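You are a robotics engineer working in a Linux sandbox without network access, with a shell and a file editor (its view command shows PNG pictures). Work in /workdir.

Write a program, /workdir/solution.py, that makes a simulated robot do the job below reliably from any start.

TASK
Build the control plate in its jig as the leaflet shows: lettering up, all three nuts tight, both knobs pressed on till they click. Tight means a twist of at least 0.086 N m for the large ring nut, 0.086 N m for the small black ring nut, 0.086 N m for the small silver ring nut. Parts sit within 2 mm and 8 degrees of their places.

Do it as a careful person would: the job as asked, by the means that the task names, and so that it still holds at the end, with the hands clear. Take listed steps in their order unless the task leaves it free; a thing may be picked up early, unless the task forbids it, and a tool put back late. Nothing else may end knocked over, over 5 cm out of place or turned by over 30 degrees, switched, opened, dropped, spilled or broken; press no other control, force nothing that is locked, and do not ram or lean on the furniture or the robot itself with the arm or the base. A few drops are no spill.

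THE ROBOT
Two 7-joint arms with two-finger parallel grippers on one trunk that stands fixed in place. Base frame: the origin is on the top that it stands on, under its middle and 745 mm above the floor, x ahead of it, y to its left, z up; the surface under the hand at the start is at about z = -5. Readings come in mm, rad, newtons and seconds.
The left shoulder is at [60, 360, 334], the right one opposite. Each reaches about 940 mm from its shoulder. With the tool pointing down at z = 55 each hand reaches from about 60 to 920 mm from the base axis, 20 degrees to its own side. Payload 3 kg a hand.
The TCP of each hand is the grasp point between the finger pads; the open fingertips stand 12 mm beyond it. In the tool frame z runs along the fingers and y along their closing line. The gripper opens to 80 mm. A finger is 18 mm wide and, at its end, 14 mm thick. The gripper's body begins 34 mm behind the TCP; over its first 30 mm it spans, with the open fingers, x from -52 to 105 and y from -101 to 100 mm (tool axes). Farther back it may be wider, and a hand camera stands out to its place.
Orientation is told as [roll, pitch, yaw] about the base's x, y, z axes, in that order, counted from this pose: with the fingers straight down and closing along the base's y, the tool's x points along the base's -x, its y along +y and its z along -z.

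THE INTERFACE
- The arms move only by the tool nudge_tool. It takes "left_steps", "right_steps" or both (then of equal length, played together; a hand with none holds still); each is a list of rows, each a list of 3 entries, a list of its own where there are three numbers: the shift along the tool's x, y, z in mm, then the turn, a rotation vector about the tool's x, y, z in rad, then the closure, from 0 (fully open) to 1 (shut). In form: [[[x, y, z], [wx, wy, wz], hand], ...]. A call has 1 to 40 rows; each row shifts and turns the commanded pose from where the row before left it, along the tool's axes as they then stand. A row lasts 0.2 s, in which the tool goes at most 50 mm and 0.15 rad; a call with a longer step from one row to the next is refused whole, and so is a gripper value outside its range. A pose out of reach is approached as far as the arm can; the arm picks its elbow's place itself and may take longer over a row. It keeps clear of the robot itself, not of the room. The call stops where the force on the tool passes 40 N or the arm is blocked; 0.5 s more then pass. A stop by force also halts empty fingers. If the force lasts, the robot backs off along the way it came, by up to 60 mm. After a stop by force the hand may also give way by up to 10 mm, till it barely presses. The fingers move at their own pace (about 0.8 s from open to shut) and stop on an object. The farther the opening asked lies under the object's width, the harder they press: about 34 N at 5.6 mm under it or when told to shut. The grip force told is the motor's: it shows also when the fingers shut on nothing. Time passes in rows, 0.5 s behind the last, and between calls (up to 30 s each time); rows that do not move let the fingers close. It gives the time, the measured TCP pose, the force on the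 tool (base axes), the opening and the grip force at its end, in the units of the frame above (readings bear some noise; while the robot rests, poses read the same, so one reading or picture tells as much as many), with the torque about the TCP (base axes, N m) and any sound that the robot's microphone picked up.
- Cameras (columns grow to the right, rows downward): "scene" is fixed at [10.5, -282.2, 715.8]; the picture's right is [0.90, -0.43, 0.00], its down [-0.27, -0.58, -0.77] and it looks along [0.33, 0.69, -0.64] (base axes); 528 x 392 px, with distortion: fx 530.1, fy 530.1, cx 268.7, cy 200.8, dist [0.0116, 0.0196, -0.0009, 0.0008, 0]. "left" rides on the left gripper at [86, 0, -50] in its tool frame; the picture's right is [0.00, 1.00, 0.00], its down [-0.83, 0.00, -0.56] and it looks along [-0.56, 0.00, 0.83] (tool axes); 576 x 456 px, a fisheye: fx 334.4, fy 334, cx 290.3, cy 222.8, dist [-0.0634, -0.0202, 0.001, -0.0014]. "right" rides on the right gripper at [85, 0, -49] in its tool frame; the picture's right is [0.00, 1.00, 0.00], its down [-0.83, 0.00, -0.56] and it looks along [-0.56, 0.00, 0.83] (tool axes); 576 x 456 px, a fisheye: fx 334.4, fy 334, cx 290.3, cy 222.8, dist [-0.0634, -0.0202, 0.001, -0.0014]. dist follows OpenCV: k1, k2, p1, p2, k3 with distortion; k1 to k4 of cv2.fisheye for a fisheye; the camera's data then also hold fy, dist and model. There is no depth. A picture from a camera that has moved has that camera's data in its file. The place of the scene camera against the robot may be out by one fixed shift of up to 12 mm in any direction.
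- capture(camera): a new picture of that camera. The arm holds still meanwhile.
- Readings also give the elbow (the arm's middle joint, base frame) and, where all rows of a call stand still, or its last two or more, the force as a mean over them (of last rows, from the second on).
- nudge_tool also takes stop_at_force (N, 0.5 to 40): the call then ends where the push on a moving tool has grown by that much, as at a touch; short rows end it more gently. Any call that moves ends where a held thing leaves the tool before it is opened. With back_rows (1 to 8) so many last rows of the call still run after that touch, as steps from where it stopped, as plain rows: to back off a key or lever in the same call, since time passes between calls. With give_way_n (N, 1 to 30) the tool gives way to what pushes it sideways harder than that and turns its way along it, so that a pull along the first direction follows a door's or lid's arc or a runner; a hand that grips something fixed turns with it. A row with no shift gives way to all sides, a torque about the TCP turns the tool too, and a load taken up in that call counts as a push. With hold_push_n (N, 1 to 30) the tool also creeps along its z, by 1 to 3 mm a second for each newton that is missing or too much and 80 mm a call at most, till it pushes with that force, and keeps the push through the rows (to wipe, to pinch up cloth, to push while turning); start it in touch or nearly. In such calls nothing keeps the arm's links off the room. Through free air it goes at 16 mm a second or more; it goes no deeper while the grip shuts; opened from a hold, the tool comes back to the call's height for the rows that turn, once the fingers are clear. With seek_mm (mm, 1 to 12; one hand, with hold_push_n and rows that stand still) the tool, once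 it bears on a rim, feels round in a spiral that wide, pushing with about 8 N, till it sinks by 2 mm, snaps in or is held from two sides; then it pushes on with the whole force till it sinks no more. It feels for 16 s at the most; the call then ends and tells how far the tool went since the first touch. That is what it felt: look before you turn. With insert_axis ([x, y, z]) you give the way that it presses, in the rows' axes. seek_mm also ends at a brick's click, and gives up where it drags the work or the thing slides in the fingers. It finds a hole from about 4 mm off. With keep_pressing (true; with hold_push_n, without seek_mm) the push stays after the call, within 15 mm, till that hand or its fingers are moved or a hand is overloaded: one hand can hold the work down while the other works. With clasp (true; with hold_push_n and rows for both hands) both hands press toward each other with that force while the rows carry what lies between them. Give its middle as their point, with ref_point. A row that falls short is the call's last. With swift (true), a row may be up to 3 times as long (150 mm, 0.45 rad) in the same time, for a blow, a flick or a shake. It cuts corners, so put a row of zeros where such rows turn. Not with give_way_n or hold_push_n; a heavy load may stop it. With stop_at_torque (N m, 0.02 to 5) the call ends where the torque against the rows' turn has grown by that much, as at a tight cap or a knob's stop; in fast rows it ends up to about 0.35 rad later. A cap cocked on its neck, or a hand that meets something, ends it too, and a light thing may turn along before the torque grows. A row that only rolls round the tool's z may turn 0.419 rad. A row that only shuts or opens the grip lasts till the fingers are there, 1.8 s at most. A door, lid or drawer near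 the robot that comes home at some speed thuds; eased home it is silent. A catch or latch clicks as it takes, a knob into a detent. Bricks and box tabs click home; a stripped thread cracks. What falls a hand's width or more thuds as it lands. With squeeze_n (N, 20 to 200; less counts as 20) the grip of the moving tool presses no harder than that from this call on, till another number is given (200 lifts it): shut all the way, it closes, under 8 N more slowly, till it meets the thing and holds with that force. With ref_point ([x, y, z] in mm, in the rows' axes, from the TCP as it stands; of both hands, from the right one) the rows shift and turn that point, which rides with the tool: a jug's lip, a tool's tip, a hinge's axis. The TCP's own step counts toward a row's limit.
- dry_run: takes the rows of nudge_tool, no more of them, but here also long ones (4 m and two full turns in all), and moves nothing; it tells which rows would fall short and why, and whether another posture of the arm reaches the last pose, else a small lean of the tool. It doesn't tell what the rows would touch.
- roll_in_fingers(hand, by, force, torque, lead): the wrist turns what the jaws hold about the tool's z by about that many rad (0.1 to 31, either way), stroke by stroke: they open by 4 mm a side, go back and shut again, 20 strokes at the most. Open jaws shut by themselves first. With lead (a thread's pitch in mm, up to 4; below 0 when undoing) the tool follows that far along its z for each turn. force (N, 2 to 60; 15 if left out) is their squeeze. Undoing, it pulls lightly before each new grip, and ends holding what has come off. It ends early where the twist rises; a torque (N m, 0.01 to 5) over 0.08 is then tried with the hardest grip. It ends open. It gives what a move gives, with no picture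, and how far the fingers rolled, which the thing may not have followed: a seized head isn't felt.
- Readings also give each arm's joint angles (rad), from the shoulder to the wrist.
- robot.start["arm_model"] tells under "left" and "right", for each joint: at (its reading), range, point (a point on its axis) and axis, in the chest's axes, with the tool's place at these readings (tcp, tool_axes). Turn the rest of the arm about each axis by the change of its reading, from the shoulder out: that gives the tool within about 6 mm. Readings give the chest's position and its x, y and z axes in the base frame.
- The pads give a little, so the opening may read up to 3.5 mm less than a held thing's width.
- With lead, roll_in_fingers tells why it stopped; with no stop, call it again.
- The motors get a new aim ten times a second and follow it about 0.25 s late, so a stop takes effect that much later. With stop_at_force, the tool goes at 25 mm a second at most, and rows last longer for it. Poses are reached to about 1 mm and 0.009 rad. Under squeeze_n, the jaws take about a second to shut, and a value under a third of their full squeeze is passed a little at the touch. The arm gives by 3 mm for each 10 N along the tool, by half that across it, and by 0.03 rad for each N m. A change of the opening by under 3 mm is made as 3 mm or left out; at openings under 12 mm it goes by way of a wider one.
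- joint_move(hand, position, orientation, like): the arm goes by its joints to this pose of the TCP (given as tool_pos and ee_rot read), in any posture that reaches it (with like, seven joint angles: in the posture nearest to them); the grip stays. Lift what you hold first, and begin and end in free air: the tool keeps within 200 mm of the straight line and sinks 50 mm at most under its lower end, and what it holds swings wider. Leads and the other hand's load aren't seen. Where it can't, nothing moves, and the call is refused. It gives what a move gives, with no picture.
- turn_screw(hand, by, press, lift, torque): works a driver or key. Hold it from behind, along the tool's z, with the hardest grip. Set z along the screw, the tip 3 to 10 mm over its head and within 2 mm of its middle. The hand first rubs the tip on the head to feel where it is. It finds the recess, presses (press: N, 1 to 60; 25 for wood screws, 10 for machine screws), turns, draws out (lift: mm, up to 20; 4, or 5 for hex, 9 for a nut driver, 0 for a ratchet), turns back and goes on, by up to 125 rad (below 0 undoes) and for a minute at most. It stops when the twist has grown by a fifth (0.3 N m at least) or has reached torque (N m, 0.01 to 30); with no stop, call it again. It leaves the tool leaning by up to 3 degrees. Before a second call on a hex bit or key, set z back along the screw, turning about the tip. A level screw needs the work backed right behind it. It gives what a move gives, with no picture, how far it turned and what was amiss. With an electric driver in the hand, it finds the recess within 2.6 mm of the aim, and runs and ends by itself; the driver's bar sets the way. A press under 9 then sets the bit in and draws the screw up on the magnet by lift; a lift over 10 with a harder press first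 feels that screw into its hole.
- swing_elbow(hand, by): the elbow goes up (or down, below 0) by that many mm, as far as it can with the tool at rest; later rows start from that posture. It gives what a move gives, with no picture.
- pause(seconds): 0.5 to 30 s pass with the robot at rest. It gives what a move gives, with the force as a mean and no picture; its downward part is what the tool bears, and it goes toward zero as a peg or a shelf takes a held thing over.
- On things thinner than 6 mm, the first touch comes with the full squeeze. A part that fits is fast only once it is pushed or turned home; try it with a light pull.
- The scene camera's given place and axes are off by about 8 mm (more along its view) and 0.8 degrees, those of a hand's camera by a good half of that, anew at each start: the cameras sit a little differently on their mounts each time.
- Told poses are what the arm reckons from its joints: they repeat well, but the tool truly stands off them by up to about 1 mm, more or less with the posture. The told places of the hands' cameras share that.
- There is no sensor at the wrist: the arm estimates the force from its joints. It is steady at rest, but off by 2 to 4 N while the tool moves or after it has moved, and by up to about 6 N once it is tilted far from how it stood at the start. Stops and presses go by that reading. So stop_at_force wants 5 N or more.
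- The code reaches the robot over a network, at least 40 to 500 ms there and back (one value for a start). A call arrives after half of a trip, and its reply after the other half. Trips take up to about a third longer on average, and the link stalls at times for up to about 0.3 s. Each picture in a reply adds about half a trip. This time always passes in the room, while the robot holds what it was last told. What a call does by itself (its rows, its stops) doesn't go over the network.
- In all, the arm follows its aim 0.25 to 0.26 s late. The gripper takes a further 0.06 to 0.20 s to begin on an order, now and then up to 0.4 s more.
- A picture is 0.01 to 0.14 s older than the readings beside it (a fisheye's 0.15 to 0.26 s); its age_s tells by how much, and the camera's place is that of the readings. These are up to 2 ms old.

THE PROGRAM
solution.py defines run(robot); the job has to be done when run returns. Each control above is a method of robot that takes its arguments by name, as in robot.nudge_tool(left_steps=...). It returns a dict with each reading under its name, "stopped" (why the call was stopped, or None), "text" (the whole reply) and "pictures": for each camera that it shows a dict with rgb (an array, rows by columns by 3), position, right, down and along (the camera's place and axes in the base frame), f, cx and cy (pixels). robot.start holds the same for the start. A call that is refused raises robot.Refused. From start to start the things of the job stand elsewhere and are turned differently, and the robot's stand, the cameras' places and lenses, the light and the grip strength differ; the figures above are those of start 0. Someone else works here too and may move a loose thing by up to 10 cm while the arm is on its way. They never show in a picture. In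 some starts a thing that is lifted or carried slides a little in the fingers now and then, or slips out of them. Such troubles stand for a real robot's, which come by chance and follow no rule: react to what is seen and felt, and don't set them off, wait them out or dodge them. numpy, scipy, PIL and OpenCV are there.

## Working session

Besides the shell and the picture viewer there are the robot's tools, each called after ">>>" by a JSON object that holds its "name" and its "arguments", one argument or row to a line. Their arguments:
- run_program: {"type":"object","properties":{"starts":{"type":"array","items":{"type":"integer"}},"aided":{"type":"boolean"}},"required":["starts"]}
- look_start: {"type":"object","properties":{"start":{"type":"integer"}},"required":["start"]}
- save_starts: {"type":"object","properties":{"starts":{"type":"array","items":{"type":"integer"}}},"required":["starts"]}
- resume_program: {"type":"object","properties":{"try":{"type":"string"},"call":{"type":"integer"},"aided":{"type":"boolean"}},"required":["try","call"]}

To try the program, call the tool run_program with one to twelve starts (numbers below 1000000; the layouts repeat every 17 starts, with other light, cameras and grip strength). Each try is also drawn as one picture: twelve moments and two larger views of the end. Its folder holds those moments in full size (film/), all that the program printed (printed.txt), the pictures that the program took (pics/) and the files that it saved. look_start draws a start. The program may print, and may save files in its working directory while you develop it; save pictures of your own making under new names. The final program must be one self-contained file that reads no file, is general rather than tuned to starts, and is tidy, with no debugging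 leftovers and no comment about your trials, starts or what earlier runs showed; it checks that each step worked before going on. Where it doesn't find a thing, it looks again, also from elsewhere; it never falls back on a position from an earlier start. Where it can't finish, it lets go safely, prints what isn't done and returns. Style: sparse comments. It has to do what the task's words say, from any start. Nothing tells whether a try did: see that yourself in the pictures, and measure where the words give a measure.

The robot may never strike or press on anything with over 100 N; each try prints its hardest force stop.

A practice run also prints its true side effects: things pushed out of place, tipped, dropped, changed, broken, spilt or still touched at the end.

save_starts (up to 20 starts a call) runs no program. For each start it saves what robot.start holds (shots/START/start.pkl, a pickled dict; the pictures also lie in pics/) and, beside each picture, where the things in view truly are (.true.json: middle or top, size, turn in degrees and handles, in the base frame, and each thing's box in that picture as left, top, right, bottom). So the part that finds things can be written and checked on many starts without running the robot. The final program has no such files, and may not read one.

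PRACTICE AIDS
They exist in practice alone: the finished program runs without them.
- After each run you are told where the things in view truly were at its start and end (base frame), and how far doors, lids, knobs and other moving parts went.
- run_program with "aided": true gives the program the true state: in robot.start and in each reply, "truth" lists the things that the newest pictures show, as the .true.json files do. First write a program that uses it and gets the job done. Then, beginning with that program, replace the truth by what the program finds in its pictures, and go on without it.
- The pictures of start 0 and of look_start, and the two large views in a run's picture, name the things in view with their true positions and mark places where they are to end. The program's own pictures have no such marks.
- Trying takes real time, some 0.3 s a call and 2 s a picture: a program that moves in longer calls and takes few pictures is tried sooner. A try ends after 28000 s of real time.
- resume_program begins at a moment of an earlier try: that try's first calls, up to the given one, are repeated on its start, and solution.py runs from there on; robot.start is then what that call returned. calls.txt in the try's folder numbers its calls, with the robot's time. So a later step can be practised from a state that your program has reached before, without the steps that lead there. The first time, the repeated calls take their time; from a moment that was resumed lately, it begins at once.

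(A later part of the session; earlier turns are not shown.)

```bash
cd /workdir && cat src/p5.py src/p6.py
```

```text
# ---------------------------------------------------------------- the kit

# A place to grip a part: its middle, the width there, the hand's yaws, how low the fingers may reach, and a cost.
Hold = namedtuple("Hold", "point width yaws floor cost")
ACROSS_X, ACROSS_Y, ANY_WAY = (PI / 2, -PI / 2), (0, PI), tuple(np.arange(24) * PI / 12)


class Part:
    """seat and home are in the jig's frame. From the height entry the part goes straight down to its seat, or to
    within slack of it where it is then screwed or pressed; proud is how far it still stands above the seat."""

    def __init__(self, name, colour, shape, seat, entry, holds, home=None):
        self.name, self.colour, self.shape, self.entry, self.holds = name, colour, shape, entry, holds
        self.seat, self.home = Pose(seat), home and Pose(home)
        self.kind = name.split()[-1]
        self.round = self.kind in ("nut", "knob")
        self.period = {"pot": 2 * PI, "plate": 2 * PI, "switch": PI}.get(self.kind, 0.1)
        self.slack = {"nut": 7.0, "knob": 4.0}.get(self.kind, 3.2)
        self.stature = np.minimum(shape.middle, 12)
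        self.pose = self.last_seen = self.proud = None
        self.barred = []

    def freedom(self, spread):
        return np.multiply(spread, [1] * 5 + [not self.round])

    def rest(self, R):
        """The part turned so, centred on the origin and touching the plane there."""
        return Pose([*-(R @ self.shape.middle)[:2], -(self.shape.corners @ R[2]).min()], R)

    def rests(self):
        """The ways that the part can stand or lie."""
        standing = [rz(yaw) for yaw in np.arange(0, self.period, PI / (36 if self.kind == "plate" else 12))]
        lying = [rz(yaw) @ ry(PI / 2) @ rz(roll) for yaw in ANY_WAY for roll in np.arange(0, self.period, PI / 2)]
        return [self.rest(R) for R in standing + lying * (self.kind != "plate")]

    def attitudes(self):
        """All the ways that the part may lean."""
        if self.kind == "plate":
            return [rz(yaw) @ rot([a, b, 0]) for yaw, a, b in grid(np.r_[:2 * PI:0.14], [-.4, 0, .4], [-.3, 0, .3])]
        return [rz(yaw) @ ry(tilt) @ rz(roll) for tilt in np.r_[0.17:PI / (2 if self.kind == "nut" else 1):0.35]
                for yaw in np.r_[:2 * PI:0.35 / np.sin(tilt)] for roll in np.r_[:self.period:PI / 4]]

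    def turned(self, pose, yaw, roll):
        """A resting pose turned on the spot about the upright and about the part's own axis."""
        return self.rest(rz(yaw) @ pose.R @ rz(roll)).moved(pose.p - self.rest(pose.R).p)


def kit():
    """The parts in the leaflet's order."""
    def pot(colour, x):
        holds = [Hold((0, 0, 22), 17.6, ACROSS_X, 11, 0), Hold((0, 0, 31), 7.8, ANY_WAY, 25.4, 1.5),
                 Hold((0, -3, 21), 23.5, ACROSS_Y, 11, 3), Hold((0, 0, 40), 6, ANY_WAY, 33.4, 6)]
        return Part(colour + " pot", colour, pot_shape(colour), (x, 0, POCKET_FLOOR), JIG_TOP, holds)

    def nut(name, colour, radius, x, home):
        return Part(name, colour, nut_shape(radius, colour), (x, 0, 36.7), 63 if x < 0 else 55,
                    [Hold((0, 0, 5), 2 * radius, ANY_WAY, 1, 0)], (home, -45, POST))

    def knob(colour, x, home):
        return Part(colour + " knob", colour, knob_shape(colour), (x, 0, 44.3), 55,
                    [Hold((0, 0, 9), 19.5, ANY_WAY, -3, 0)], (home, 40, POST))

    return [Part("toggle switch", "cream", switch_shape(), (-PITCH, 0, POCKET_FLOOR), JIG_TOP,
                 [Hold((0, 0, 22), 13, ACROSS_Y, 11, 0), Hold((0, 0, 22), 16.5, ACROSS_X, 11, 0.5),
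                  Hold((0, 0, 31), 11.3, ANY_WAY, 26.4, 1.5)], (-245, -50, 0)),
            pot("blue", 0), pot("green", PITCH),
            Part("plate", "brass", plate_shape(), (0, 0, 34.7), 63,
                 [Hold((x, 0, z), 35.8, ACROSS_Y, -6, (x / 40) ** 2 + 2 * (z - 1))
                  for x in (0, -10, 10, -44, 44, -54, 54, -63, 63) for z in (1, 3.6)], (-199, 50.5, POST)),
            nut("large nut", "silver", 9.17, -PITCH, 140), nut("black nut", "black", 7.17, 0, 192),
            nut("silver nut", "silver", 7.17, PITCH, 244), knob("black", 0, 170), knob("cream", PITCH, 226)]


# ---------------------------------------------------------------- planning

# tool is the hand's pose in the part's frame, and clear its pose when drawn back from the part.
Grip = namedtuple("Grip", "cost tool clear width")
Transfer = namedtuple("Transfer", "cost grip goal height final")
PAD_POINTS = np.array([(x, 0, z) for z in (6, 7, 8, 8.7) for x in (0, -2.5, 2.5, -5, 5)])
GAP, LIFT, STROKE_STEP, INVERTED = 13.0, 14.0, PI / 12, -0.4


class Planner:
    """Finds the next transfer of a part: to its seat, or to a place where it can be gripped anew."""

    def __init__(self, room, jig, part):
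        self.room, self.jig, self.part, self.known = room, jig, part, {}

    def effort(self, pose):
        key = tuple(np.r_[pose.p, 100 * pose.R.ravel()].round())
            barred = any(norm(pose.p - bad.p) < 12 and norm(pose.R - bad.R) < 0.2 for bad in self.part.barred)
            self.known[key] = np.inf if barred else self.room.effort(pose)

    def grips(self, pose):
        """The ways to grip the part as it rests, the best first."""
        up, shape, found = pose.R[2], self.part.shape, []
        leans = np.radians(np.r_[-50:51:10, 55:71:2.5] if up[2] > 0.97 else np.r_[-180:180:5])
        for hold in self.part.holds[:1 if up[2] < INVERTED else None]:
            tips = grid([-9, 9], np.outer([-0.5, 0.5], hold.width + np.array([0, GAP, GAP + 28])).ravel(), [12])
            body = hand_points(hold.width)[60:]
            rolled = abs(up[2]) < 0.8 and hold.yaws is ANY_WAY
            for yaw, lean in product(np.arctan2(up[1], up[0]) + np.array([0, PI]) if rolled else hold.yaws, leans):
                R = downward(yaw, lean)
                if abs(up @ R[:, 1]) > 0.6 or up @ R[:, 2] > -0.3:
                    continue
                at = hold.point + (tips - PAD_POINTS[:, None]) @ R.T
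                fits = (at[..., 2].min(1) > hold.floor - 0.01) | (up[2] < INVERTED)
                fits &= self.room.distance(pose(at), 1.0).min(1) > 0.2
                pad = PAD_POINTS[fits.argmax()]
                tool = Pose(hold.point - R @ pad, R)
                if fits.any() and not ((tool(body) > shape.low) & (tool(body) < shape.high)).all(1).any():
                    back = 20 - min(0, tool.inv(shape.corners)[:, 2].min())
                    cost = hold.cost + 6 * np.arccos(min(1, -up @ R[:, 2])) + 0.3 * (pad[2] - 6)
                    found.append(Grip(cost, tool, tool @ Pose([0, 0, -back]), hold.width))
        return sorted(found, key=first)

    def has_room(self, pose, grip, height):
        at = pose @ grip.tool
        return (self.room.clear(hand_points(grip.width + GAP), [at, pose @ grip.clear], 0)
                and self.room.clear(hand_points(grip.width), [at, at.raised(height)], 0))

    def access(self, pose, grip, height):
        """The effort of taking or leaving the part at a pose; infinite where the hand has no room."""
        at = pose @ grip.tool
        if not self.has_room(pose, grip, height) or self.effort(at) == np.inf:
            return np.inf
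        return (self.effort(at) + self.effort(at.raised(height)) + self.effort(pose @ grip.clear)) / 3

    @lru_cache(50)
    def has_ways(self, pose, grip, height):
        at, loaded = pose @ grip.tool, np.vstack([hand_points(grip.width), grip.tool.inv(self.part.shape.hull)])
        return (any(self.room.ways_in(hand_points(grip.width + GAP), pose @ grip.clear, at))
                and any(self.room.ways_in(loaded, at.raised(height), at)))

    def stroke(self, tool):
        """How far the hand can turn clockwise from a pose, and the effort of it."""
        efforts = [self.effort(tool @ Pose(R=rz(k * STROKE_STEP))) for k in range(1, 6)]
        steps = next((k for k, effort in enumerate(efforts) if effort == np.inf), len(efforts))
        return steps * STROKE_STEP, (sum(efforts[:steps]) + 30 * (len(efforts) - steps)) / len(efforts)

    def turns(self, tool):
        """The hand's poses while it works on the seated part."""
        return [tool, tool @ Pose(R=rz(self.stroke(tool)[0]))] if self.part.kind == "nut" else [tool]

    def transfers(self, pose, goals, height, final):
        screwed, bound = final and self.part.kind == "nut", np.inf
        # Held at a steep lean, a part shows end-on and cannot be measured well enough for its seat.
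        lean = 0.05 if screwed else 0.55 if final and self.room.daring <= 0 else PI
        for grip in takewhile(lambda g: g.cost < bound, self.grips(pose)):
            taking = self.access(pose, grip, LIFT) if PI - grip.tool.tilt <= lean else np.inf
            for extra, goal in goals if taking < np.inf else []:
                cost = grip.cost + taking + self.access(self.jig @ goal, grip, height)
                if cost < np.inf and self.has_ways(pose, grip, LIFT):
                    cost += 0.4 * norm(rotvec(self.jig.R @ goal.R @ pose.R.T))
                    cost += 2 * self.stroke(self.jig @ goal @ grip.tool)[1] if screwed else 0
                    if final and cost < bound and self.has_ways(self.jig @ goal, grip, height):
                        bound = cost
                    yield Transfer(cost + extra, grip, goal, height, final)

    def best(self, pose, goals, height, final, count, stages=None):
        """The cheapest transfer; with stages, one after which a plan of that depth leads on."""
        options = sorted(islice(self.transfers(pose, goals, height, final), count), key=first)
        for t in options[:25]:
            goal = self.jig @ t.goal
            if self.has_ways(goal, t.grip, height) and (stages is None or self.plan(goal, stages, 6)):
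                return t
        return None

    def spots(self, start, rest, on_jig=False):
        """Free places on the board or the jig to set the part down, with their costs."""
        points = grid(np.r_[-240:241:10], np.r_[-70:71:10], [0])
        if on_jig:
            points = np.vstack([grid([-78, -26, 26, 78], [-23, 0, 23], [JIG_TOP]), grid([-PITCH, 0, PITCH], [23], [JIG_TOP])])
        around = rest(self.part.shape.hull)
        radius = norm(around[:, :2], axis=1).max() + 4
        ring = grid(np.linspace(-radius, radius, 7), np.linspace(-radius, radius, 7), [2, 12])
        points = points[self.room.distance(self.jig(points[:, None] + ring)).min(1) > 1]
        if rest.R[2] @ start.R[2] > 0.99:
            points = points[norm(self.jig(points) - start(self.part.shape.middle), axis=1) > 40]
        if not len(points):
            return []
        cost = (np.abs(norm((self.jig(points) - SHOULDER)[:, :2], axis=1) - 340) / 100
                + norm(self.jig(points) - start.p, axis=1) / 300 - self.room.distance(self.jig(points + [0, 0, 30])) / 10)
        chosen = []
        for i in np.argsort(cost):
            if on_jig or (len(chosen) < 4 and all(norm(points[i] - points[k]) > 35 for k in chosen)):
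                chosen.append(i)
        return [(cost[i], Pose(points[i], rz(yaw)) @ rest) for i in chosen for yaw in ANY_WAY[::2]]

    def plan(self, pose, stages, count=400, to_seat=True):
        """To the seat, else as far down this list as stages allows: stand the part on the board, stand it on the
        jig, turn it so that it can be stood up, move it anywhere."""
        part = self.part
        if pose.R[2, 2] < INVERTED:
            lying = [spot for roll in ANY_WAY[::6] for spot in self.spots(pose, part.rest(ry(PI / 2) @ rz(roll)))]
            return self.best(pose, lying, 10, False, 60) or self.best(pose, self.spots(pose, part.rest(pose.R)), 10, False, 60)
        seats = [(0, part.seat @ Pose(R=rz(yaw))) for yaw in (ANY_WAY if part.round else [0])]
        found = to_seat and self.best(pose, seats, part.entry + 7 - part.seat.p[2], True, count)
        ways = [(Pose(), False, 0), (Pose(), True, 0), (part.rest(pose.R), False, 2), (part.rest(pose.R), False, None)]
        for rest, on_jig, later in ways[:stages]:
            found = found or self.best(pose, self.spots(pose, rest, on_jig), 10, False, count // 3, later)
        return found


# ---------------------------------------------------------------- the workplace

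LEVEL, RESTING, FREE = [5, 5, 5, 0, 0, 0.1], [4, 4, 0.5, 0.002, 0.002, 0.15], [6, 6, 6, 0.3, 0.3, 0.3]
GROUNDS = ["table", "board", "jig", ("plate", "body")]


class Bench:
    """What is known of the workplace."""

    def __init__(self):
        self.room, self.parts, self.jig, self.foot = Room(), kit(), None, None
        self.plate = next(part for part in self.parts if part.kind == "plate")

    def set_jig(self, jig):
        self.jig, self.room.ceiling = jig, jig.p[2] + 56
        boxes = {"table": ([-900, -900, -100], [900, 900, -BOARD_DROP]), "board": ([-280, -100, -30], [280, 100, 0]),
                 "jig": ([-90, -35, 0], [90, 35, JIG_TOP]), "end cleats": ([-99, -16, 0], [99, 16, 10]),
                 "left cleats": ([-86, -44, 0], [-58, 44, 10]), "right cleats": ([58, -44, 0], [86, 44, 10]),
                 "wall": ([-600, -900, -100], [-320, 900, 1500]), "next board": ([305, -100, -30], [900, 100, 30])}
        for name, (low, high) in boxes.items():
            self.room.add(name, jig, low, high)
        self.room.add("next leaflet", jig @ Pose([370, 150, -BOARD_DROP], LEAFLET_LEAN), [0, 0, 0], [450, 100, 300])
        for part in self.parts:
            if part.kind == "plate":
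                for x in (-27, 27):
                    self.room.add("rail %d" % x, jig @ part.home, [x - 4, -22, -POST], [x + 4, 22, 0])
            elif part.round:
                r = part.shape.high[0] - 1.5
                self.room.add(part.name + " post", jig @ part.home, [-r, -r, -POST], [r, r, part.shape.middle[2]])

    def set_leaflet(self, foot):
        self.foot = foot
        self.room.add("leaflet", foot @ Pose(R=LEAFLET_LEAN), [-216, -2, 0], [216, 100, 300])

    def set_part(self, part, pose):
        """Notes where a part rests; None while it is held or lost."""
        if part.pose is not None:
            part.last_seen = part.pose(part.shape.middle)
        part.pose = pose
        self.room.place(part, pose)

    def planner(self, part, *seated):
        """A planner for a part in a room without it, and with some others taken as seated."""
        room = copy(self.room)
        room.boxes = dict(room.boxes)
        for other in (*seated, part):
            room.place(other, None if other is part else self.jig @ other.seat)
        return Planner(room, self.jig, part)

    def gets_barred(self, part):
        """Whether the parts that are fitted earlier would leave hardly a way to take this one."""
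        def ways(planner):
            return len(list(islice((g for g in planner.grips(part.pose) if planner.access(part.pose, g, LIFT) < np.inf), 5)))
        return ways(self.planner(part, *self.parts[:self.parts.index(part)])) < ways(self.planner(part))

    def on_ground(self, points):
        """Points dropped onto whatever broad thing lies under them."""
        z = np.full(np.shape(points)[:-1], -np.inf)
        for name in set(GROUNDS) & set(self.room.boxes):
            centre, axes, half = self.room.boxes[name]
            over = (np.abs((points - centre) @ axes) < half)[..., :2].all(-1)
            z = np.where(over, np.maximum(z, centre[2] + half[2]), z)
        return np.concatenate([points[..., :2], z[..., None]], -1)

    def others(self, *parts):
        return [(other.shape, other.pose) for other in self.parts if other not in parts and other.pose is not None]

    @staticmethod
    def spot_jig(view):
        poses = [Pose([300, 330, 9], rz(yaw - PI / 2)) for yaw in np.radians(np.r_[-24:25:3])]
        found = scan(view, JIG, poses, grid(np.r_[-120:121:4], np.r_[-220:221:4], [0]), 2.5)
        return max((fit(view, JIG, pose, [9, 9, 9, 0, 0, 0.1], (), (8, 5, 3, 2)) for _, pose in found[:3]),
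                   key=second)

    def spot_leaflet(self, view):
        poses = [self.jig @ Pose([0, 170, -BOARD_DROP], rz(yaw) @ LEAFLET_LEAN) for yaw in np.radians(np.r_[-20:21])]
        shifts = grid(np.r_[-150:151:5], np.r_[-55:70:3], [0]) @ self.jig.R.T
        return scan(view, LEAFLET, poses, shifts, 2)[0][1] @ Pose(R=LEAFLET_LEAN.T)

    def leads(self, view, part, near, radius, count):
        """Places near a point where something like the part shows, as (strength, place) pairs."""
        xs, ys = np.r_[-310:370:2], np.r_[-260:240:2]
        ground = self.on_ground(self.jig(grid(xs, ys, [0])))
        points = ground + part.stature
        scale, uv = view.focal[0] / norm(near - view.camera.p), view.project(points)
        blur = scale * (12 if part.kind == "plate" else part.shape.radius ** 0.5)
        heat = view.sample(uv.reshape(len(xs), -1, 2), cv2.GaussianBlur(view.salience(part.colour, scale * part.shape.high[0]), (0, 0), blur))
        free = view.inside(uv) & (self.room.distance(ground + [0, 0, 80], 3.0) > 2)
        free &= (self.foot.inv(points)[:, 1] < -3) | (abs(self.foot.inv(points)[:, 0]) > 215)
        for shape, pose in self.others(part, self.plate) + [(finger_shape(view.opening), view.tool)]:
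            eye = pose.inv(view.camera.p)
            rays = unit(pose.inv(points) - eye)
            close = norm(np.cross(rays, shape.middle - eye), axis=1) < shape.radius
            free[close] &= np.isinf(shape.cast(eye, rays[close])[0])
        heat *= heat == ndimage.maximum_filter(heat, 7)
        heat = heat.ravel() * free / (1 + (norm((points - near)[:, :2], axis=1) / radius) ** 2)
        found = []
        for i in np.argsort(-heat)[:(heat > 0.25 * heat.max()).sum()]:
            if len(found) < count and all(norm((ground[i] - place)[:2]) > 0.6 * part.shape.radius for _, place in found):
                found.append((heat[i] / heat.max(), ground[i]))
        return found

    def recognise(self, view, part, place):
        """The resting pose near a place that suits a picture best, and its score."""
        scale, reach = view.focal[0] / norm(place - view.camera.p), 6 + part.shape.radius / 3
        step = max(1.0, 1.3 / scale, part.shape.radius / 40)
        span = np.arange(-reach, reach, step)
        shifts = self.on_ground(place + grid(span, span, [0])) - place
        found = scan(view, part.shape, [rest.moved(place) for rest in part.rests()], shifts, 0.7 * step * scale)
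        return max((fit(view, part.shape, pose, RESTING, (), (4, 2.5, 2)) for _, pose in found[:6]), key=second)

    def identify(self, view, part, near):
        """Like recognise, but from close by and more exactly."""
        places = [place for _, place in self.leads(view, part, near, 15, 1)] + [self.on_ground(near)]
        fits = [self.refine(view, part, max((self.recognise(view, part, place) for place in places), key=second)[0])]
        if part.home and norm((self.jig(part.home.p) - near)[:2]) < 20:
            fits.append(self.refine(view, part, self.jig @ part.home))
        return fits[-1] if fits[-1][1] > fits[0][1] - 0.05 else fits[0]

    def is_post(self, part, pose):
        """Whether a fit has taken one of the round parts' posts for the part."""
        off = {other: self.jig.inv(pose(part.shape.middle)) - other.home(other.shape.middle) for other in self.parts if other.round}
        return any(norm(d[:2]) < 9 and (other is not part or abs(d[2]) > 3 or pose.tilt > 0.3) for other, d in off.items())

    def resolve(self, views, part, near):
        """The pose near a point that suits two pictures best, however the part leans, and its score."""
        (view, other), shape, step = views, part.shape, 0.4 * part.shape.radius ** 0.5
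        a, b = (unit((self.leads(v, part, near, 15, 1) or [(0, near)])[0][1] + part.stature - v.camera.p) for v in views)
        depth = np.linalg.lstsq(np.c_[a, -b], other.camera.p - view.camera.p, rcond=None)[0][0]
        middle = view.camera.p + a * np.clip(depth, *(norm(near - view.camera.p) + np.array([-45, 20])))
        poses, span = [Pose(middle - R @ shape.middle, R) for R in part.attitudes()], np.r_[-6:7] * step
        found = scan(view, shape, poses, grid(span, span, [0]) @ view.camera.R.T, 1.4 * step)
        poses = [fit(view, shape, pose, FREE, (), (3 * step, 4, 2.5))[0] for _, pose in found[:40]]
        poses = [pose for _, pose in scan(other, shape, poses, np.outer(np.r_[-25:26], a), 2.5)[:10]]
        for _ in range(3):
            pose, score = max((fit(view, shape, pose, FREE, self.others(part), (9, 6, 4, 2.5, 2), also=[other])
                               for pose in poses), key=second)
            poses = [pose @ Pose(R=rz(roll)) for roll in np.r_[:part.period:PI / 6]]
        return pose, score

    def refine(self, view, part, pose):
        """The best fit near a resting pose, whichever side of the part shows, and its score."""
        span, spread, others = np.r_[-6:6.1:0.5], part.freedom(RESTING), self.others(part)
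        fits = [fit(view, part.shape, pose, spread, others)]
        for roll in np.arange(0, part.period, PI if part.kind == "plate" else PI / 2 if pose.tilt > 0.3 else PI / 6):
            poses = [part.turned(pose, yaw, roll) for yaw in ([0] if part.round else np.r_[-6:7:2] / part.shape.radius)]
            start = scan(view, part.shape, poses, grid(span, span, [0]), 1.5)[0][1]
            fits.append(fit(view, part.shape, start, spread, others, (4, 2.5, 2)))
        return best_fit(view, part.shape, fits)

    def refit_jig(self, view, held):
        """The jig as it shows from here, which takes out the arm's error in this posture."""
        others, span = self.others() + [held], np.r_[-30:31:1.5]
        if len(visible(JIG, others)(view, view.camera.inv @ self.jig)[0]) < 30:
            return self.jig
        jig, score = fit(view, JIG, self.jig, LEVEL, others, (8, 5, 3, 2))
        if score < 0.72:
            found = scan(view, JIG, [self.jig @ Pose(R=rz(yaw)) for yaw in np.r_[-6:7] / 50], grid(span, span, [0]), 3)
            jig, score = max([(jig, score)] + [fit(view, JIG, pose, RESTING, others) for _, pose in found[:3]], key=second)
        if score < 0.4:
            raise Trouble("the jig is not where it was")
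        if score > 0.72 and norm((jig.p - self.jig.p)[:2]) > 3.5:
            self.shift_board(Pose([*jig.p[:2], self.jig.p[2]], rz(jig.yaw)) @ self.jig.inv)
        return jig

    def shift_board(self, shift):
        """Notes that the board has slid, with all that is on it."""
        for part in self.parts:
            if part.pose is not None and self.on_ground(part.pose.p)[2] > self.jig.p[2] - 1:
                self.set_part(part, shift @ part.pose)
        self.set_jig(shift @ self.jig)

    def over_seat(self, view, part):
        """The best fit on the part's way down to its seat, its score, and how far it has yet to go."""
        seat = self.refit_jig(view, (part.shape, self.jig @ part.seat)) @ part.seat
        others, spread = self.others(part) + [(JIG_BLOCK, self.jig)], part.freedom([.1, .1, 3, .01, .01, .02])
        pose, score = max((fit(view, part.shape, seat.raised(rise), spread, others, (5, 3, 2))
                           for rise in np.arange(0, part.slack + 1, 1.3)), key=second)
        return pose, score, pose.p[2] - seat.p[2]
```

```bash
cd /workdir && cat src/p7.py
```

```text
# ---------------------------------------------------------------- the job

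OVERVIEWS = [Pose([400, 330, 340], downward(0, 0.6)), Pose([330, 170, 340], downward(0, 0.4)),
             Pose([330, 380, 340], downward(-0.8, 0.2))]
TWISTS, STROKES, THREAD, LEANS = (0.12, 0.105, 0.095), (1.3, 1.0, 0.7, 0.4), 0.75, (0, -0.1, 0.1)


def aimed(target, yaw, lean, distance):
    """The tool pose at which the camera sees a point from that far, clear of the fingers."""
    R = downward(yaw, lean)
    return Pose(target - R @ (distance * np.array([-0.43, 0, 0.903]) + [86, 0, -50]), R)


class Job(Bench):
    def __init__(self, robot):
        super().__init__()
        self.robot, self.arm = robot, Arm(robot, self.room)
        self.eye = Eye(robot, self.arm)
        self.doubtful = self.arm.pose

    def look_at(self, target, distance, lean, opening=60, unlike=None):
        """A picture of a point from a handy side; with unlike, from another side than that view."""
        options = []
        for yaw, other, extra in product(ANY_WAY[::2], (-0.15, 0.1, 0.35, 0.6, 0.85), (0, 35, 90)):
            pose = aimed(target, yaw, other, distance + extra)
            roomy = pose.p[2] > self.jig.p[2] + 62 and norm((pose.p - SHOULDER)[:2]) > 125 + opening / 2
            if roomy and self.room.clear(hand_points(opening), [pose], 13):
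                alike = 0 if unlike is None else 8 * max(0, pose.R[:, 1] @ unlike.tool.R[:, 1])
                options.append((self.room.effort(pose) + 6 * abs(other - lean) + extra / 10 + alike, pose))
        for cost, pose in sorted(options, key=first)[:6]:
            with suppress(OutOfReach):
                self.arm.visit(pose, opening=opening)
                return self.eye.look()
        raise OutOfReach("there is no view of %s" % target.round())

    def park_right_arm(self):
        start = told_pose(self.robot.start, "right")
        high, aside = Pose([*start.p[:2], 420], start.R), Pose([480, -380, 420], start.R)
        self.robot.nudge_tool(right_steps=rows_between(start, high, 0, 40) + rows_between(high, aside, 0, 40))

    def survey(self):
        """Finds the jig, the leaflet and the parts that have no place of their own."""
        self.park_right_arm()
        leftmost = (ball_centres(self.arm.q[None])[0, :, 1] + RADII).max()
        self.room.add("wall", Pose(), [-900, max(525, leftmost + 18), -100], [900, 2000, 1500])
        wide = next((view for view in self.wide_views(None) if self.find_jig(view)), None)
        if wide is None:
            raise Lost("the jig is not in sight")
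        self.eye.balance(wide, self.jig)
        self.set_leaflet(self.spot_leaflet(wide))
        for part in self.parts:
            self.set_part(part, part.home and self.jig @ part.home)
        for part in self.parts:
            if part.pose is None:
                self.search(part, wide)

    def find_jig(self, wide):
        """Measures the jig from close by, and with it how the camera sits on the hand."""
        jig, score = self.spot_jig(wide)
        if score < 0.6:
            return False
        self.set_jig(jig.raised(10))
        self.set_leaflet(jig @ Pose([0, 110, -BOARD_DROP]))
        views = [self.look_at(jig([0, 0, JIG_TOP]), 175, 0.6, 40)]
        views.append(self.look_at(jig([0, 0, JIG_TOP]), 160, 0.35, 14, views[0]))
        self.eye.find_pads(views + [wide])
        jig = self.spot_jig(wide)[0]
        jigs = [fit(view, JIG, jig, LEVEL, (), (12, 8, 5, 3))[0] for view in views]
        scores = self.eye.calibrate(views + [wide], jigs)
        self.set_jig(fit(views[1], JIG, jigs[1], LEVEL)[0])
        return min(scores) > 0.5

    def wide_views(self, near):
        if near is not None:
            with suppress(OutOfReach):
                view = self.look_at(near, 230, 0.35, 80)
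                yield view
                yield self.look_at(near, 230, 0.1, 80, view)
        for pose in OVERVIEWS:
            with suppress(OutOfReach):
                self.arm.visit(pose, opening=80)
                yield self.eye.look()

    def search(self, part, *views):
        """Looks for a part from afar, then from close by wherever it may be."""
        near, radius = (self.jig.p, 600) if part.last_seen is None else (part.last_seen, 120)
        tried = []
        for view in chain(views, self.wide_views(part.last_seen)):
            guesses = []
            for strength, place in self.leads(view, part, near, radius, 3 if part.kind in ("pot", "plate") else 12):
                pose, score = self.recognise(view, part, place)
                if not self.is_post(part, pose):
                    guesses.append((score + 0.4 * strength, pose(part.shape.middle)))
            if part.home:
                guesses.append((self.refine(view, part, self.jig @ part.home)[1] + 0.2, self.jig(part.home(part.shape.middle))))
            fresh = (middle for _, middle in sorted(guesses, key=first, reverse=True)
                     if all(norm(middle - point) > 10 for point in tried))
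            for middle in islice(fresh, 2):
                tried.append(middle)
                with suppress(OutOfReach):
                    if self.inspect(part, middle):
                        return
            radius *= 1.5
        raise Lost("the %s is nowhere to be seen" % part.name)

    def inspect(self, part, near):
        """Looks closely for a part near a point, from a second side too unless the first look settles it."""
        view = self.look_at(near, 120 + part.shape.radius, -0.15)
        pose, score = self.identify(view, part, near)
        if norm((self.jig(part.seat.p) - near)[:2]) < 35 and self.seated(view, part, score - 0.1):
            return True
        if part.kind == "pot" and self.accept(view, part, pose, score, 0.64):
            return True
        other = self.look_at(near, 120 + part.shape.radius, -0.15, unlike=view)
        fits = [fit(view, part.shape, start, part.freedom(RESTING), self.others(part), also=[other])
                for start in (pose, self.identify(other, part, near)[0])]
        pose, score = self.resolve([view, other], part, near)
        return self.accept(view, part, *max(fits + [(pose, score - 0.05)], key=second), 0.5)

    def accept(self, view, part, pose, score, enough=None):
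        """Notes a fit as the part's pose if the picture bears it out, else notes the part as lost."""
        good = (score > (enough or (0.47 if part.kind == "nut" else 0.4)) and not self.is_post(part, pose)
                and shows_colour(view, part.shape, pose, part.colour))
        self.set_part(part, pose if good else None)
        return good

    def seated(self, view, part, rival=0.0):
        pose, score, proud = self.over_seat(view, part)
        good = self.accept(view, part, pose, score * (score > rival and proud < part.slack))
        part.proud = proud if good else None
        if good:
            self.room.place(part, self.jig @ part.seat)
        return good

    def arrival(self, part, transfer, tool):
        """The hand's poses at the end of a transfer."""
        last = self.jig @ transfer.goal @ tool
        return [last.raised(transfer.height)] + (Planner(self.room, self.jig, part).turns(last) if transfer.final else [last])

    def pick(self, part, transfer):
        """Takes a part; returns the hand's pose in its frame."""
        arm, planned, grip = self.arm, part.pose, transfer.grip
        self.set_part(part, None)
        arrival = self.arrival(part, transfer, grip.tool)
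        loaded = np.vstack([hand_points(grip.width), grip.tool.inv(part.shape.hull)])
        way = arm.low_way(planned.raised(LIFT) @ grip.tool, arrival, loaded)
        self.set_part(part, planned)
        poses = [planned @ grip.clear, planned @ grip.tool]
        if way and any(self.room.ways_in(hand_points(grip.width + GAP), *poses, *way, *arrival)):
            poses += way + arrival
        arm.visit(*poses, opening=grip.width + GAP)
        view = self.eye.look()
        pose, score = self.refine(view, part, planned)
        if (not self.accept(view, part, pose, score) or norm(pose.R - planned.R) > 0.4 or norm(pose.p - planned.p) > 7
                or (pose.apart(planned) > 3 and not self.planner(part).has_room(pose, grip, LIFT))):
            raise Trouble("the %s is not where it was" % part.name)
        arm.line(pose @ grip.clear)
        grasp = pose @ grip.tool
        self.set_part(part, None)
        tips = grasp(grid([-9, 9], [-10, 10], [12]))
        if (tips - self.on_ground(tips))[:, 2].min() < 1.6:
            touched = arm.feel(grasp @ Pose([0, 0, 3.5]))
            if touched and arm.pose.p[2] < grasp.p[2] + 2:
                arm.nudge(rows_between(arm.aim, arm.aim.raised(0.3), arm.closure, 1))
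        else:
            arm.feel(grasp)
        if grasp.inv(arm.pose.p)[2] < -3.5:
            arm.line(pose @ grip.clear)
            raise OutOfReach("the fingers met something beside the %s" % part.name)
        arm.jaws(0, 25)
        arm.load, arm.taken_at = grip.tool.inv(part.shape.hull), arm.pose
        if abs(arm.opening - grip.width + 0.5) > 3:
            self.let_go(grip.width + GAP, norm(grip.tool.p - grip.clear.p))
            raise Trouble("the grip on the %s is not as planned" % part.name)
        tool = pose.inv @ arm.pose
        tool = tool @ Pose([0, tool.inv(grip.tool.p)[1], 0])
        arm.line(arm.aim.raised(LIFT))
        return tool

    def let_go(self, opening, back):
        """Opens the fingers and draws them back, as far as the arm can."""
        self.arm.load = NOTHING
        self.arm.jaws(min(opening, 80))
        with suppress(OutOfReach):
            self.arm.line(self.arm.aim @ Pose([0, 0, -back]))

    def in_hand(self, view, part, tool):
        """Measures the hand's pose in the frame of the part that it holds."""
        held, pad = view.tool @ tool.inv, view.tool @ Pose([0, 0, 6])
        twirls = np.r_[-0.4:0.41:0.2] if part.kind in ("pot", "switch") else [0]
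        fits = [fit(view, part.shape, held, part.freedom([.5, .5, .3, .002, .002, .01]))]
        starts = [pad @ Pose(R=ry(swing)) @ pad.inv @ held @ Pose(R=rz(twirl))
                  for swing in np.r_[-0.6:0.61:0.1] for twirl in twirls]
        shifts = grid(np.r_[-7:7.1:0.7], [0], np.r_[-4:8.1:0.7]) @ view.tool.R.T
        for _, start in scan(view, part.shape, starts, shifts, 2)[:4]:
            axes = np.c_[np.cross(view.tool.R[:, 1], start.R[:, 2]), view.tool.R[:, 1], start.R[:, 2]]
            pose, score = fit(view, part.shape, start, [2, .5, 2, .003, .1, .003 + max(twirls) / 8], axes=axes)
            fits.append((pose, score - 0.06 - 0.01 * norm(pose.p - held.p)))
        pose, score = max(fits, key=second)
        if score < 0.4:
            raise Trouble("the %s does not sit in the fingers as it should" % part.name)
        return pose.inv @ view.tool

    def put(self, part, transfer, tool):
        """Sets the held part down, looking anew before each try."""
        arm, goal, height = self.arm, transfer.goal, transfer.height
        arm.bring(*self.arrival(part, transfer, tool))
        slack = part.slack if transfer.final else 4.0
        for attempt in range(4):
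            view = self.eye.look()
            if abs(arm.opening - transfer.grip.width + 0.5) > 3:
                raise Trouble("the %s has slipped" % part.name)
            tool = self.in_hand(view, part, tool)
            jig = self.refit_jig(view, (part.shape, view.tool @ tool.inv)) if transfer.final else self.jig
            target = jig @ goal @ tool
            arm.line(target.raised(height - 2), 0.3)
            arm.feel(target.raised(-8), 6)
            if attempt and arm.pose.p[2] - target.p[2] > slack:
                arm.nudge(arm.still(3), hold_push_n=8, seek_mm=2, insert_axis=(-arm.pose.R[2]).tolist())
            if arm.pose.p[2] - target.p[2] < slack:
                return tool
            arm.line(target.raised(height))
        raise Trouble("the %s does not go into its place" % part.name)

    def next_transfer(self, part, to_seat):
        """Plans with wide margins first."""
        for self.room.daring, stages in ((-5, 2), (0, 3), (7, 4))[part.kind != "pot":]:
            transfer = self.planner(part).plan(part.pose, stages, to_seat=to_seat)
            if transfer:
                self.room.daring = max(self.room.daring, 0)
                return transfer
        barred, part.barred = part.barred, []
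        raise (Trouble if barred else Lost)("the hand cannot get at the %s" % part.name)

    def carry(self, part, to_seat=True):
        """One transfer of a part."""
        arm, transfer = self.arm, self.next_transfer(part, to_seat)
        arm.leave()
        self.doubtful = part.pose @ transfer.grip.tool
        tool = self.pick(part, transfer)
        self.doubtful, arm.sounds = self.jig @ transfer.goal @ transfer.grip.tool, ""
        tool = self.put(part, transfer, tool)
        pose, arm.load = arm.pose @ tool.inv, NOTHING
        part.last_seen = pose(part.shape.middle)
        if transfer.final and part.kind == "nut":
            self.catch_thread(self.stroke(), tool.inv.p)
        self.let_go(transfer.grip.width + GAP, norm(transfer.grip.tool.p - transfer.grip.clear.p))
        view = self.eye.look()
        if not (self.seated(view, part) if transfer.final else self.accept(view, part, *self.refine(view, part, pose))):
            raise Trouble("the %s did not stay where it was put" % part.name)

    def stroke(self):
        """How far the hand can turn clockwise from here."""
        return next((angle for angle in STROKES if self.arm.suits(self.arm.aim @ Pose(R=rz(angle)))), 0.0)

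    def catch_thread(self, angle, centre=(0, 0)):
        """Turns the held nut under a light push."""
        self.arm.nudge([[[0, 0, 0], [0, 0, angle / 7], 1.0]] * 7, hold_push_n=4, ref_point=[*centre[:2], 0])

    def hover(self, part, stances, opening):
        """Holds the hand over a seated part and measures it. A stance is a pose over the part and one to work on it,
        both from the part's place; the handiest one is returned as it is for the part as measured."""
        arm, planner = self.arm, Planner(self.room, self.jig, part)

        def placed(stance):
            return [pose.moved(part.pose.p) for pose in stance]

        def cost(stance):
            above, at = placed(stance)
            turning = 2 * planner.stroke(at)[1] if part.kind == "nut" else 0
            return planner.effort(above) + planner.effort(at) + turning + 0.3 * norm(at.R - arm.aim.R) + 25 * (PI - above.tilt)

        stance = min(stances, key=cost)
        above, at = placed(stance)
        self.doubtful = at
        arm.jaws(opening)
        arm.bring(above, *planner.turns(at))
        if not self.seated(self.eye.look(), part):
            raise Trouble("the %s is not on its place" % part.name)
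        return placed(stance)

    def roll(self, nut, pose, twist):
        """One stroke on a nut from a pose, with no twist under a push. Returns the angle and whether the nut withstood it."""
        arm = self.arm
        arm.line(pose, 0.4)
        if self.stroke() < STROKES[0]:
            arm.swivel(Planner(self.room, self.jig, nut).turns(pose)[1:])
            arm.line(pose, 0.4)
        angle = self.stroke()
        if not angle:
            raise OutOfReach("the hand cannot turn the %s" % nut.name)
        if twist is None:
            arm.jaws(0, 25)
            self.catch_thread(angle)
            arm.jaws(nut.holds[0].width + GAP)
            return angle, False
        reply = self.robot.roll_in_fingers(hand="left", by=angle, force=15, torque=twist, lead=THREAD)
        arm.closure = float(1 - reply["left_opening"] / 80)
        stopped = arm.note(reply)
        if "blocked" in stopped or norm(arm.pose.p - pose.p) > 4:
            raise OutOfReach("the hand strayed while it turned the %s" % nut.name)
        return angle, "twist" in stopped

    def tighten(self, nut):
        """Rolls a nut down its thread, centring the hand anew now and then, till it withstands the twist twice."""
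        arm, idle = self.arm, 0.0
        stances = [(Pose([0, 0, 35], downward(yaw, lean)), Pose([0, 0, 13], downward(yaw))) for yaw in ANY_WAY for lean in LEANS]
        for _ in range(12):
            above, pose = self.hover(nut, stances, nut.holds[0].width + GAP)
            arm.line(above, 0.5)
            if arm.feel(pose) and arm.pose.p[2] > pose.p[2] + 2:
                raise Trouble("the fingers met something beside the %s" % nut.name)
            rolled = stops = 0
            while stops < 2 and (rolled < 14 or stops):
                sunk = rolled / (2 * PI) * THREAD
                # Once the nut is down and no stop comes, the fingers slip: less twist is asked.
                twist = None if nut.proud > 4 and rolled < 3 else TWISTS[min(int(idle / 14), len(TWISTS) - 1)]
                angle, tight = self.roll(nut, pose.raised(-min(sunk, nut.proud)), twist)
                rolled, stops, idle = rolled + angle, (stops + 1) * tight, idle + angle * (nut.proud - sunk < 0.5)
            arm.line(pose)
            arm.line(above)
            if stops and self.seated(self.eye.look(), nut) and nut.proud < 2:
                return
        raise Lost("the %s does not get tight" % nut.name)

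    def press(self, knob):
        """Presses a knob with the shut fingertips, harder and harder, till it clicks."""
        arm = self.arm
        if "snap" not in arm.sounds:
            tips = [Pose([0, 0, knob.shape.high[2]], downward(yaw, lean)) @ Pose([7 * np.sign(lean), 0, -12])
                    for yaw in ANY_WAY for lean in LEANS]
            above, pose = self.hover(knob, [(pose.raised(22), pose) for pose in tips], 0)
            arm.line(pose.raised(10), 0.5)
            arm.feel(pose.raised(-4))
            for push in (20, 30):
                if "snap" not in arm.sounds:
                    arm.nudge(arm.still(8), hold_push_n=push)
            if "snap" not in arm.sounds:
                arm.nudge([[[0, 0, 0.3], [0, 0, 0], 1.0]] * 40, stop_at_force=33)
            arm.line(above, guard=40)
        if "snap" not in arm.sounds:
            raise Trouble("the %s did not click" % knob.name)

    def secure(self, part):
        return not self.gets_barred(part) or self.carry(part, to_seat=False)

    def build(self, part):
        if part.proud is None:
            self.carry(part)
        if part.proud is not None and part.round:
            (self.tighten if part.kind == "nut" else self.press)(part)
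        return part.proud is not None

    def persist(self, step, part):
        """Repeats a step till it tells that it is done, finding the part anew where a mishap has moved it."""
        for _ in range(14):
            try:
                if part.pose is None:
                    self.search(part)
                if step(part):
                    return
            except (Trouble, self.robot.Refused) as why:
                if len(self.arm.load):
                    with suppress(Trouble):
                        self.set_aside(part)
                if isinstance(why, Lost):
                    raise
                if isinstance(why, OutOfReach):
                    part.barred.append(self.doubtful)
                print("Trying again: %s." % why)
        raise Lost("the %s could not be fitted" % part.name)

    def havens(self, part):
        """Poses from which the load may be lowered: where it was taken, and over open places."""
        arm, poses = self.arm, []
        places = self.jig(grid(np.r_[-200:261:20], np.r_[-60:61:15], [0]))
        costs = norm(places - arm.aim.p, axis=1) / 60 - self.room.distance(places + [0, 0, 70], 70.0)
        for place, R in product(places[np.argsort(costs)[:8]], (arm.aim.R, arm.taken_at.R)):
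            held = arm.load @ R.T
            poses.append(Pose(place - np.r_[(held.min(0) + held.max(0))[:2] / 2, (arm.points @ R[2]).min() - 10], R))
        poses, back = sorted(poses, key=lambda p: self.room.effort(p) + norm(p.R - arm.aim.R))[:6:2], [arm.taken_at.raised(36)]
        return back + poses if part.kind == "plate" or norm((arm.aim.p - back[0].p)[:2]) < 5 else poses + back

    def set_aside(self, part):
        """Frees the hand after a mishap; what it still holds, perhaps lower than before, is set down by touch."""
        arm, load = self.arm, self.arm.load
        arm.load = NOTHING
        arm.jaws(0, 25)
        arm.load = np.vstack([load, load - 25 * arm.pose.R[2]])
        for pose in self.havens(part):
            with suppress(Trouble):
                if arm.opening > 2:
                    arm.bring(pose)
                    arm.feel(pose.raised(-46))
                break
        part.last_seen = self.on_ground(arm.pose.p)
        self.let_go(arm.opening + GAP, 30)


def run(robot):
    job = Job(robot)
    left = list(job.parts)
    try:
        job.survey()
        for part in job.parts:
            if part.kind == "pot":
                job.persist(job.secure, part)
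        while left:
            job.persist(job.build, left[0])
            left.pop(0)
    except (Trouble, robot.Refused) as why:
        print("Stopped: %s. Not fitted: %s." % (why, ", ".join(part.name for part in left)))
    with suppress(Trouble, robot.Refused):
        job.arm.visit(OVERVIEWS[0])
```

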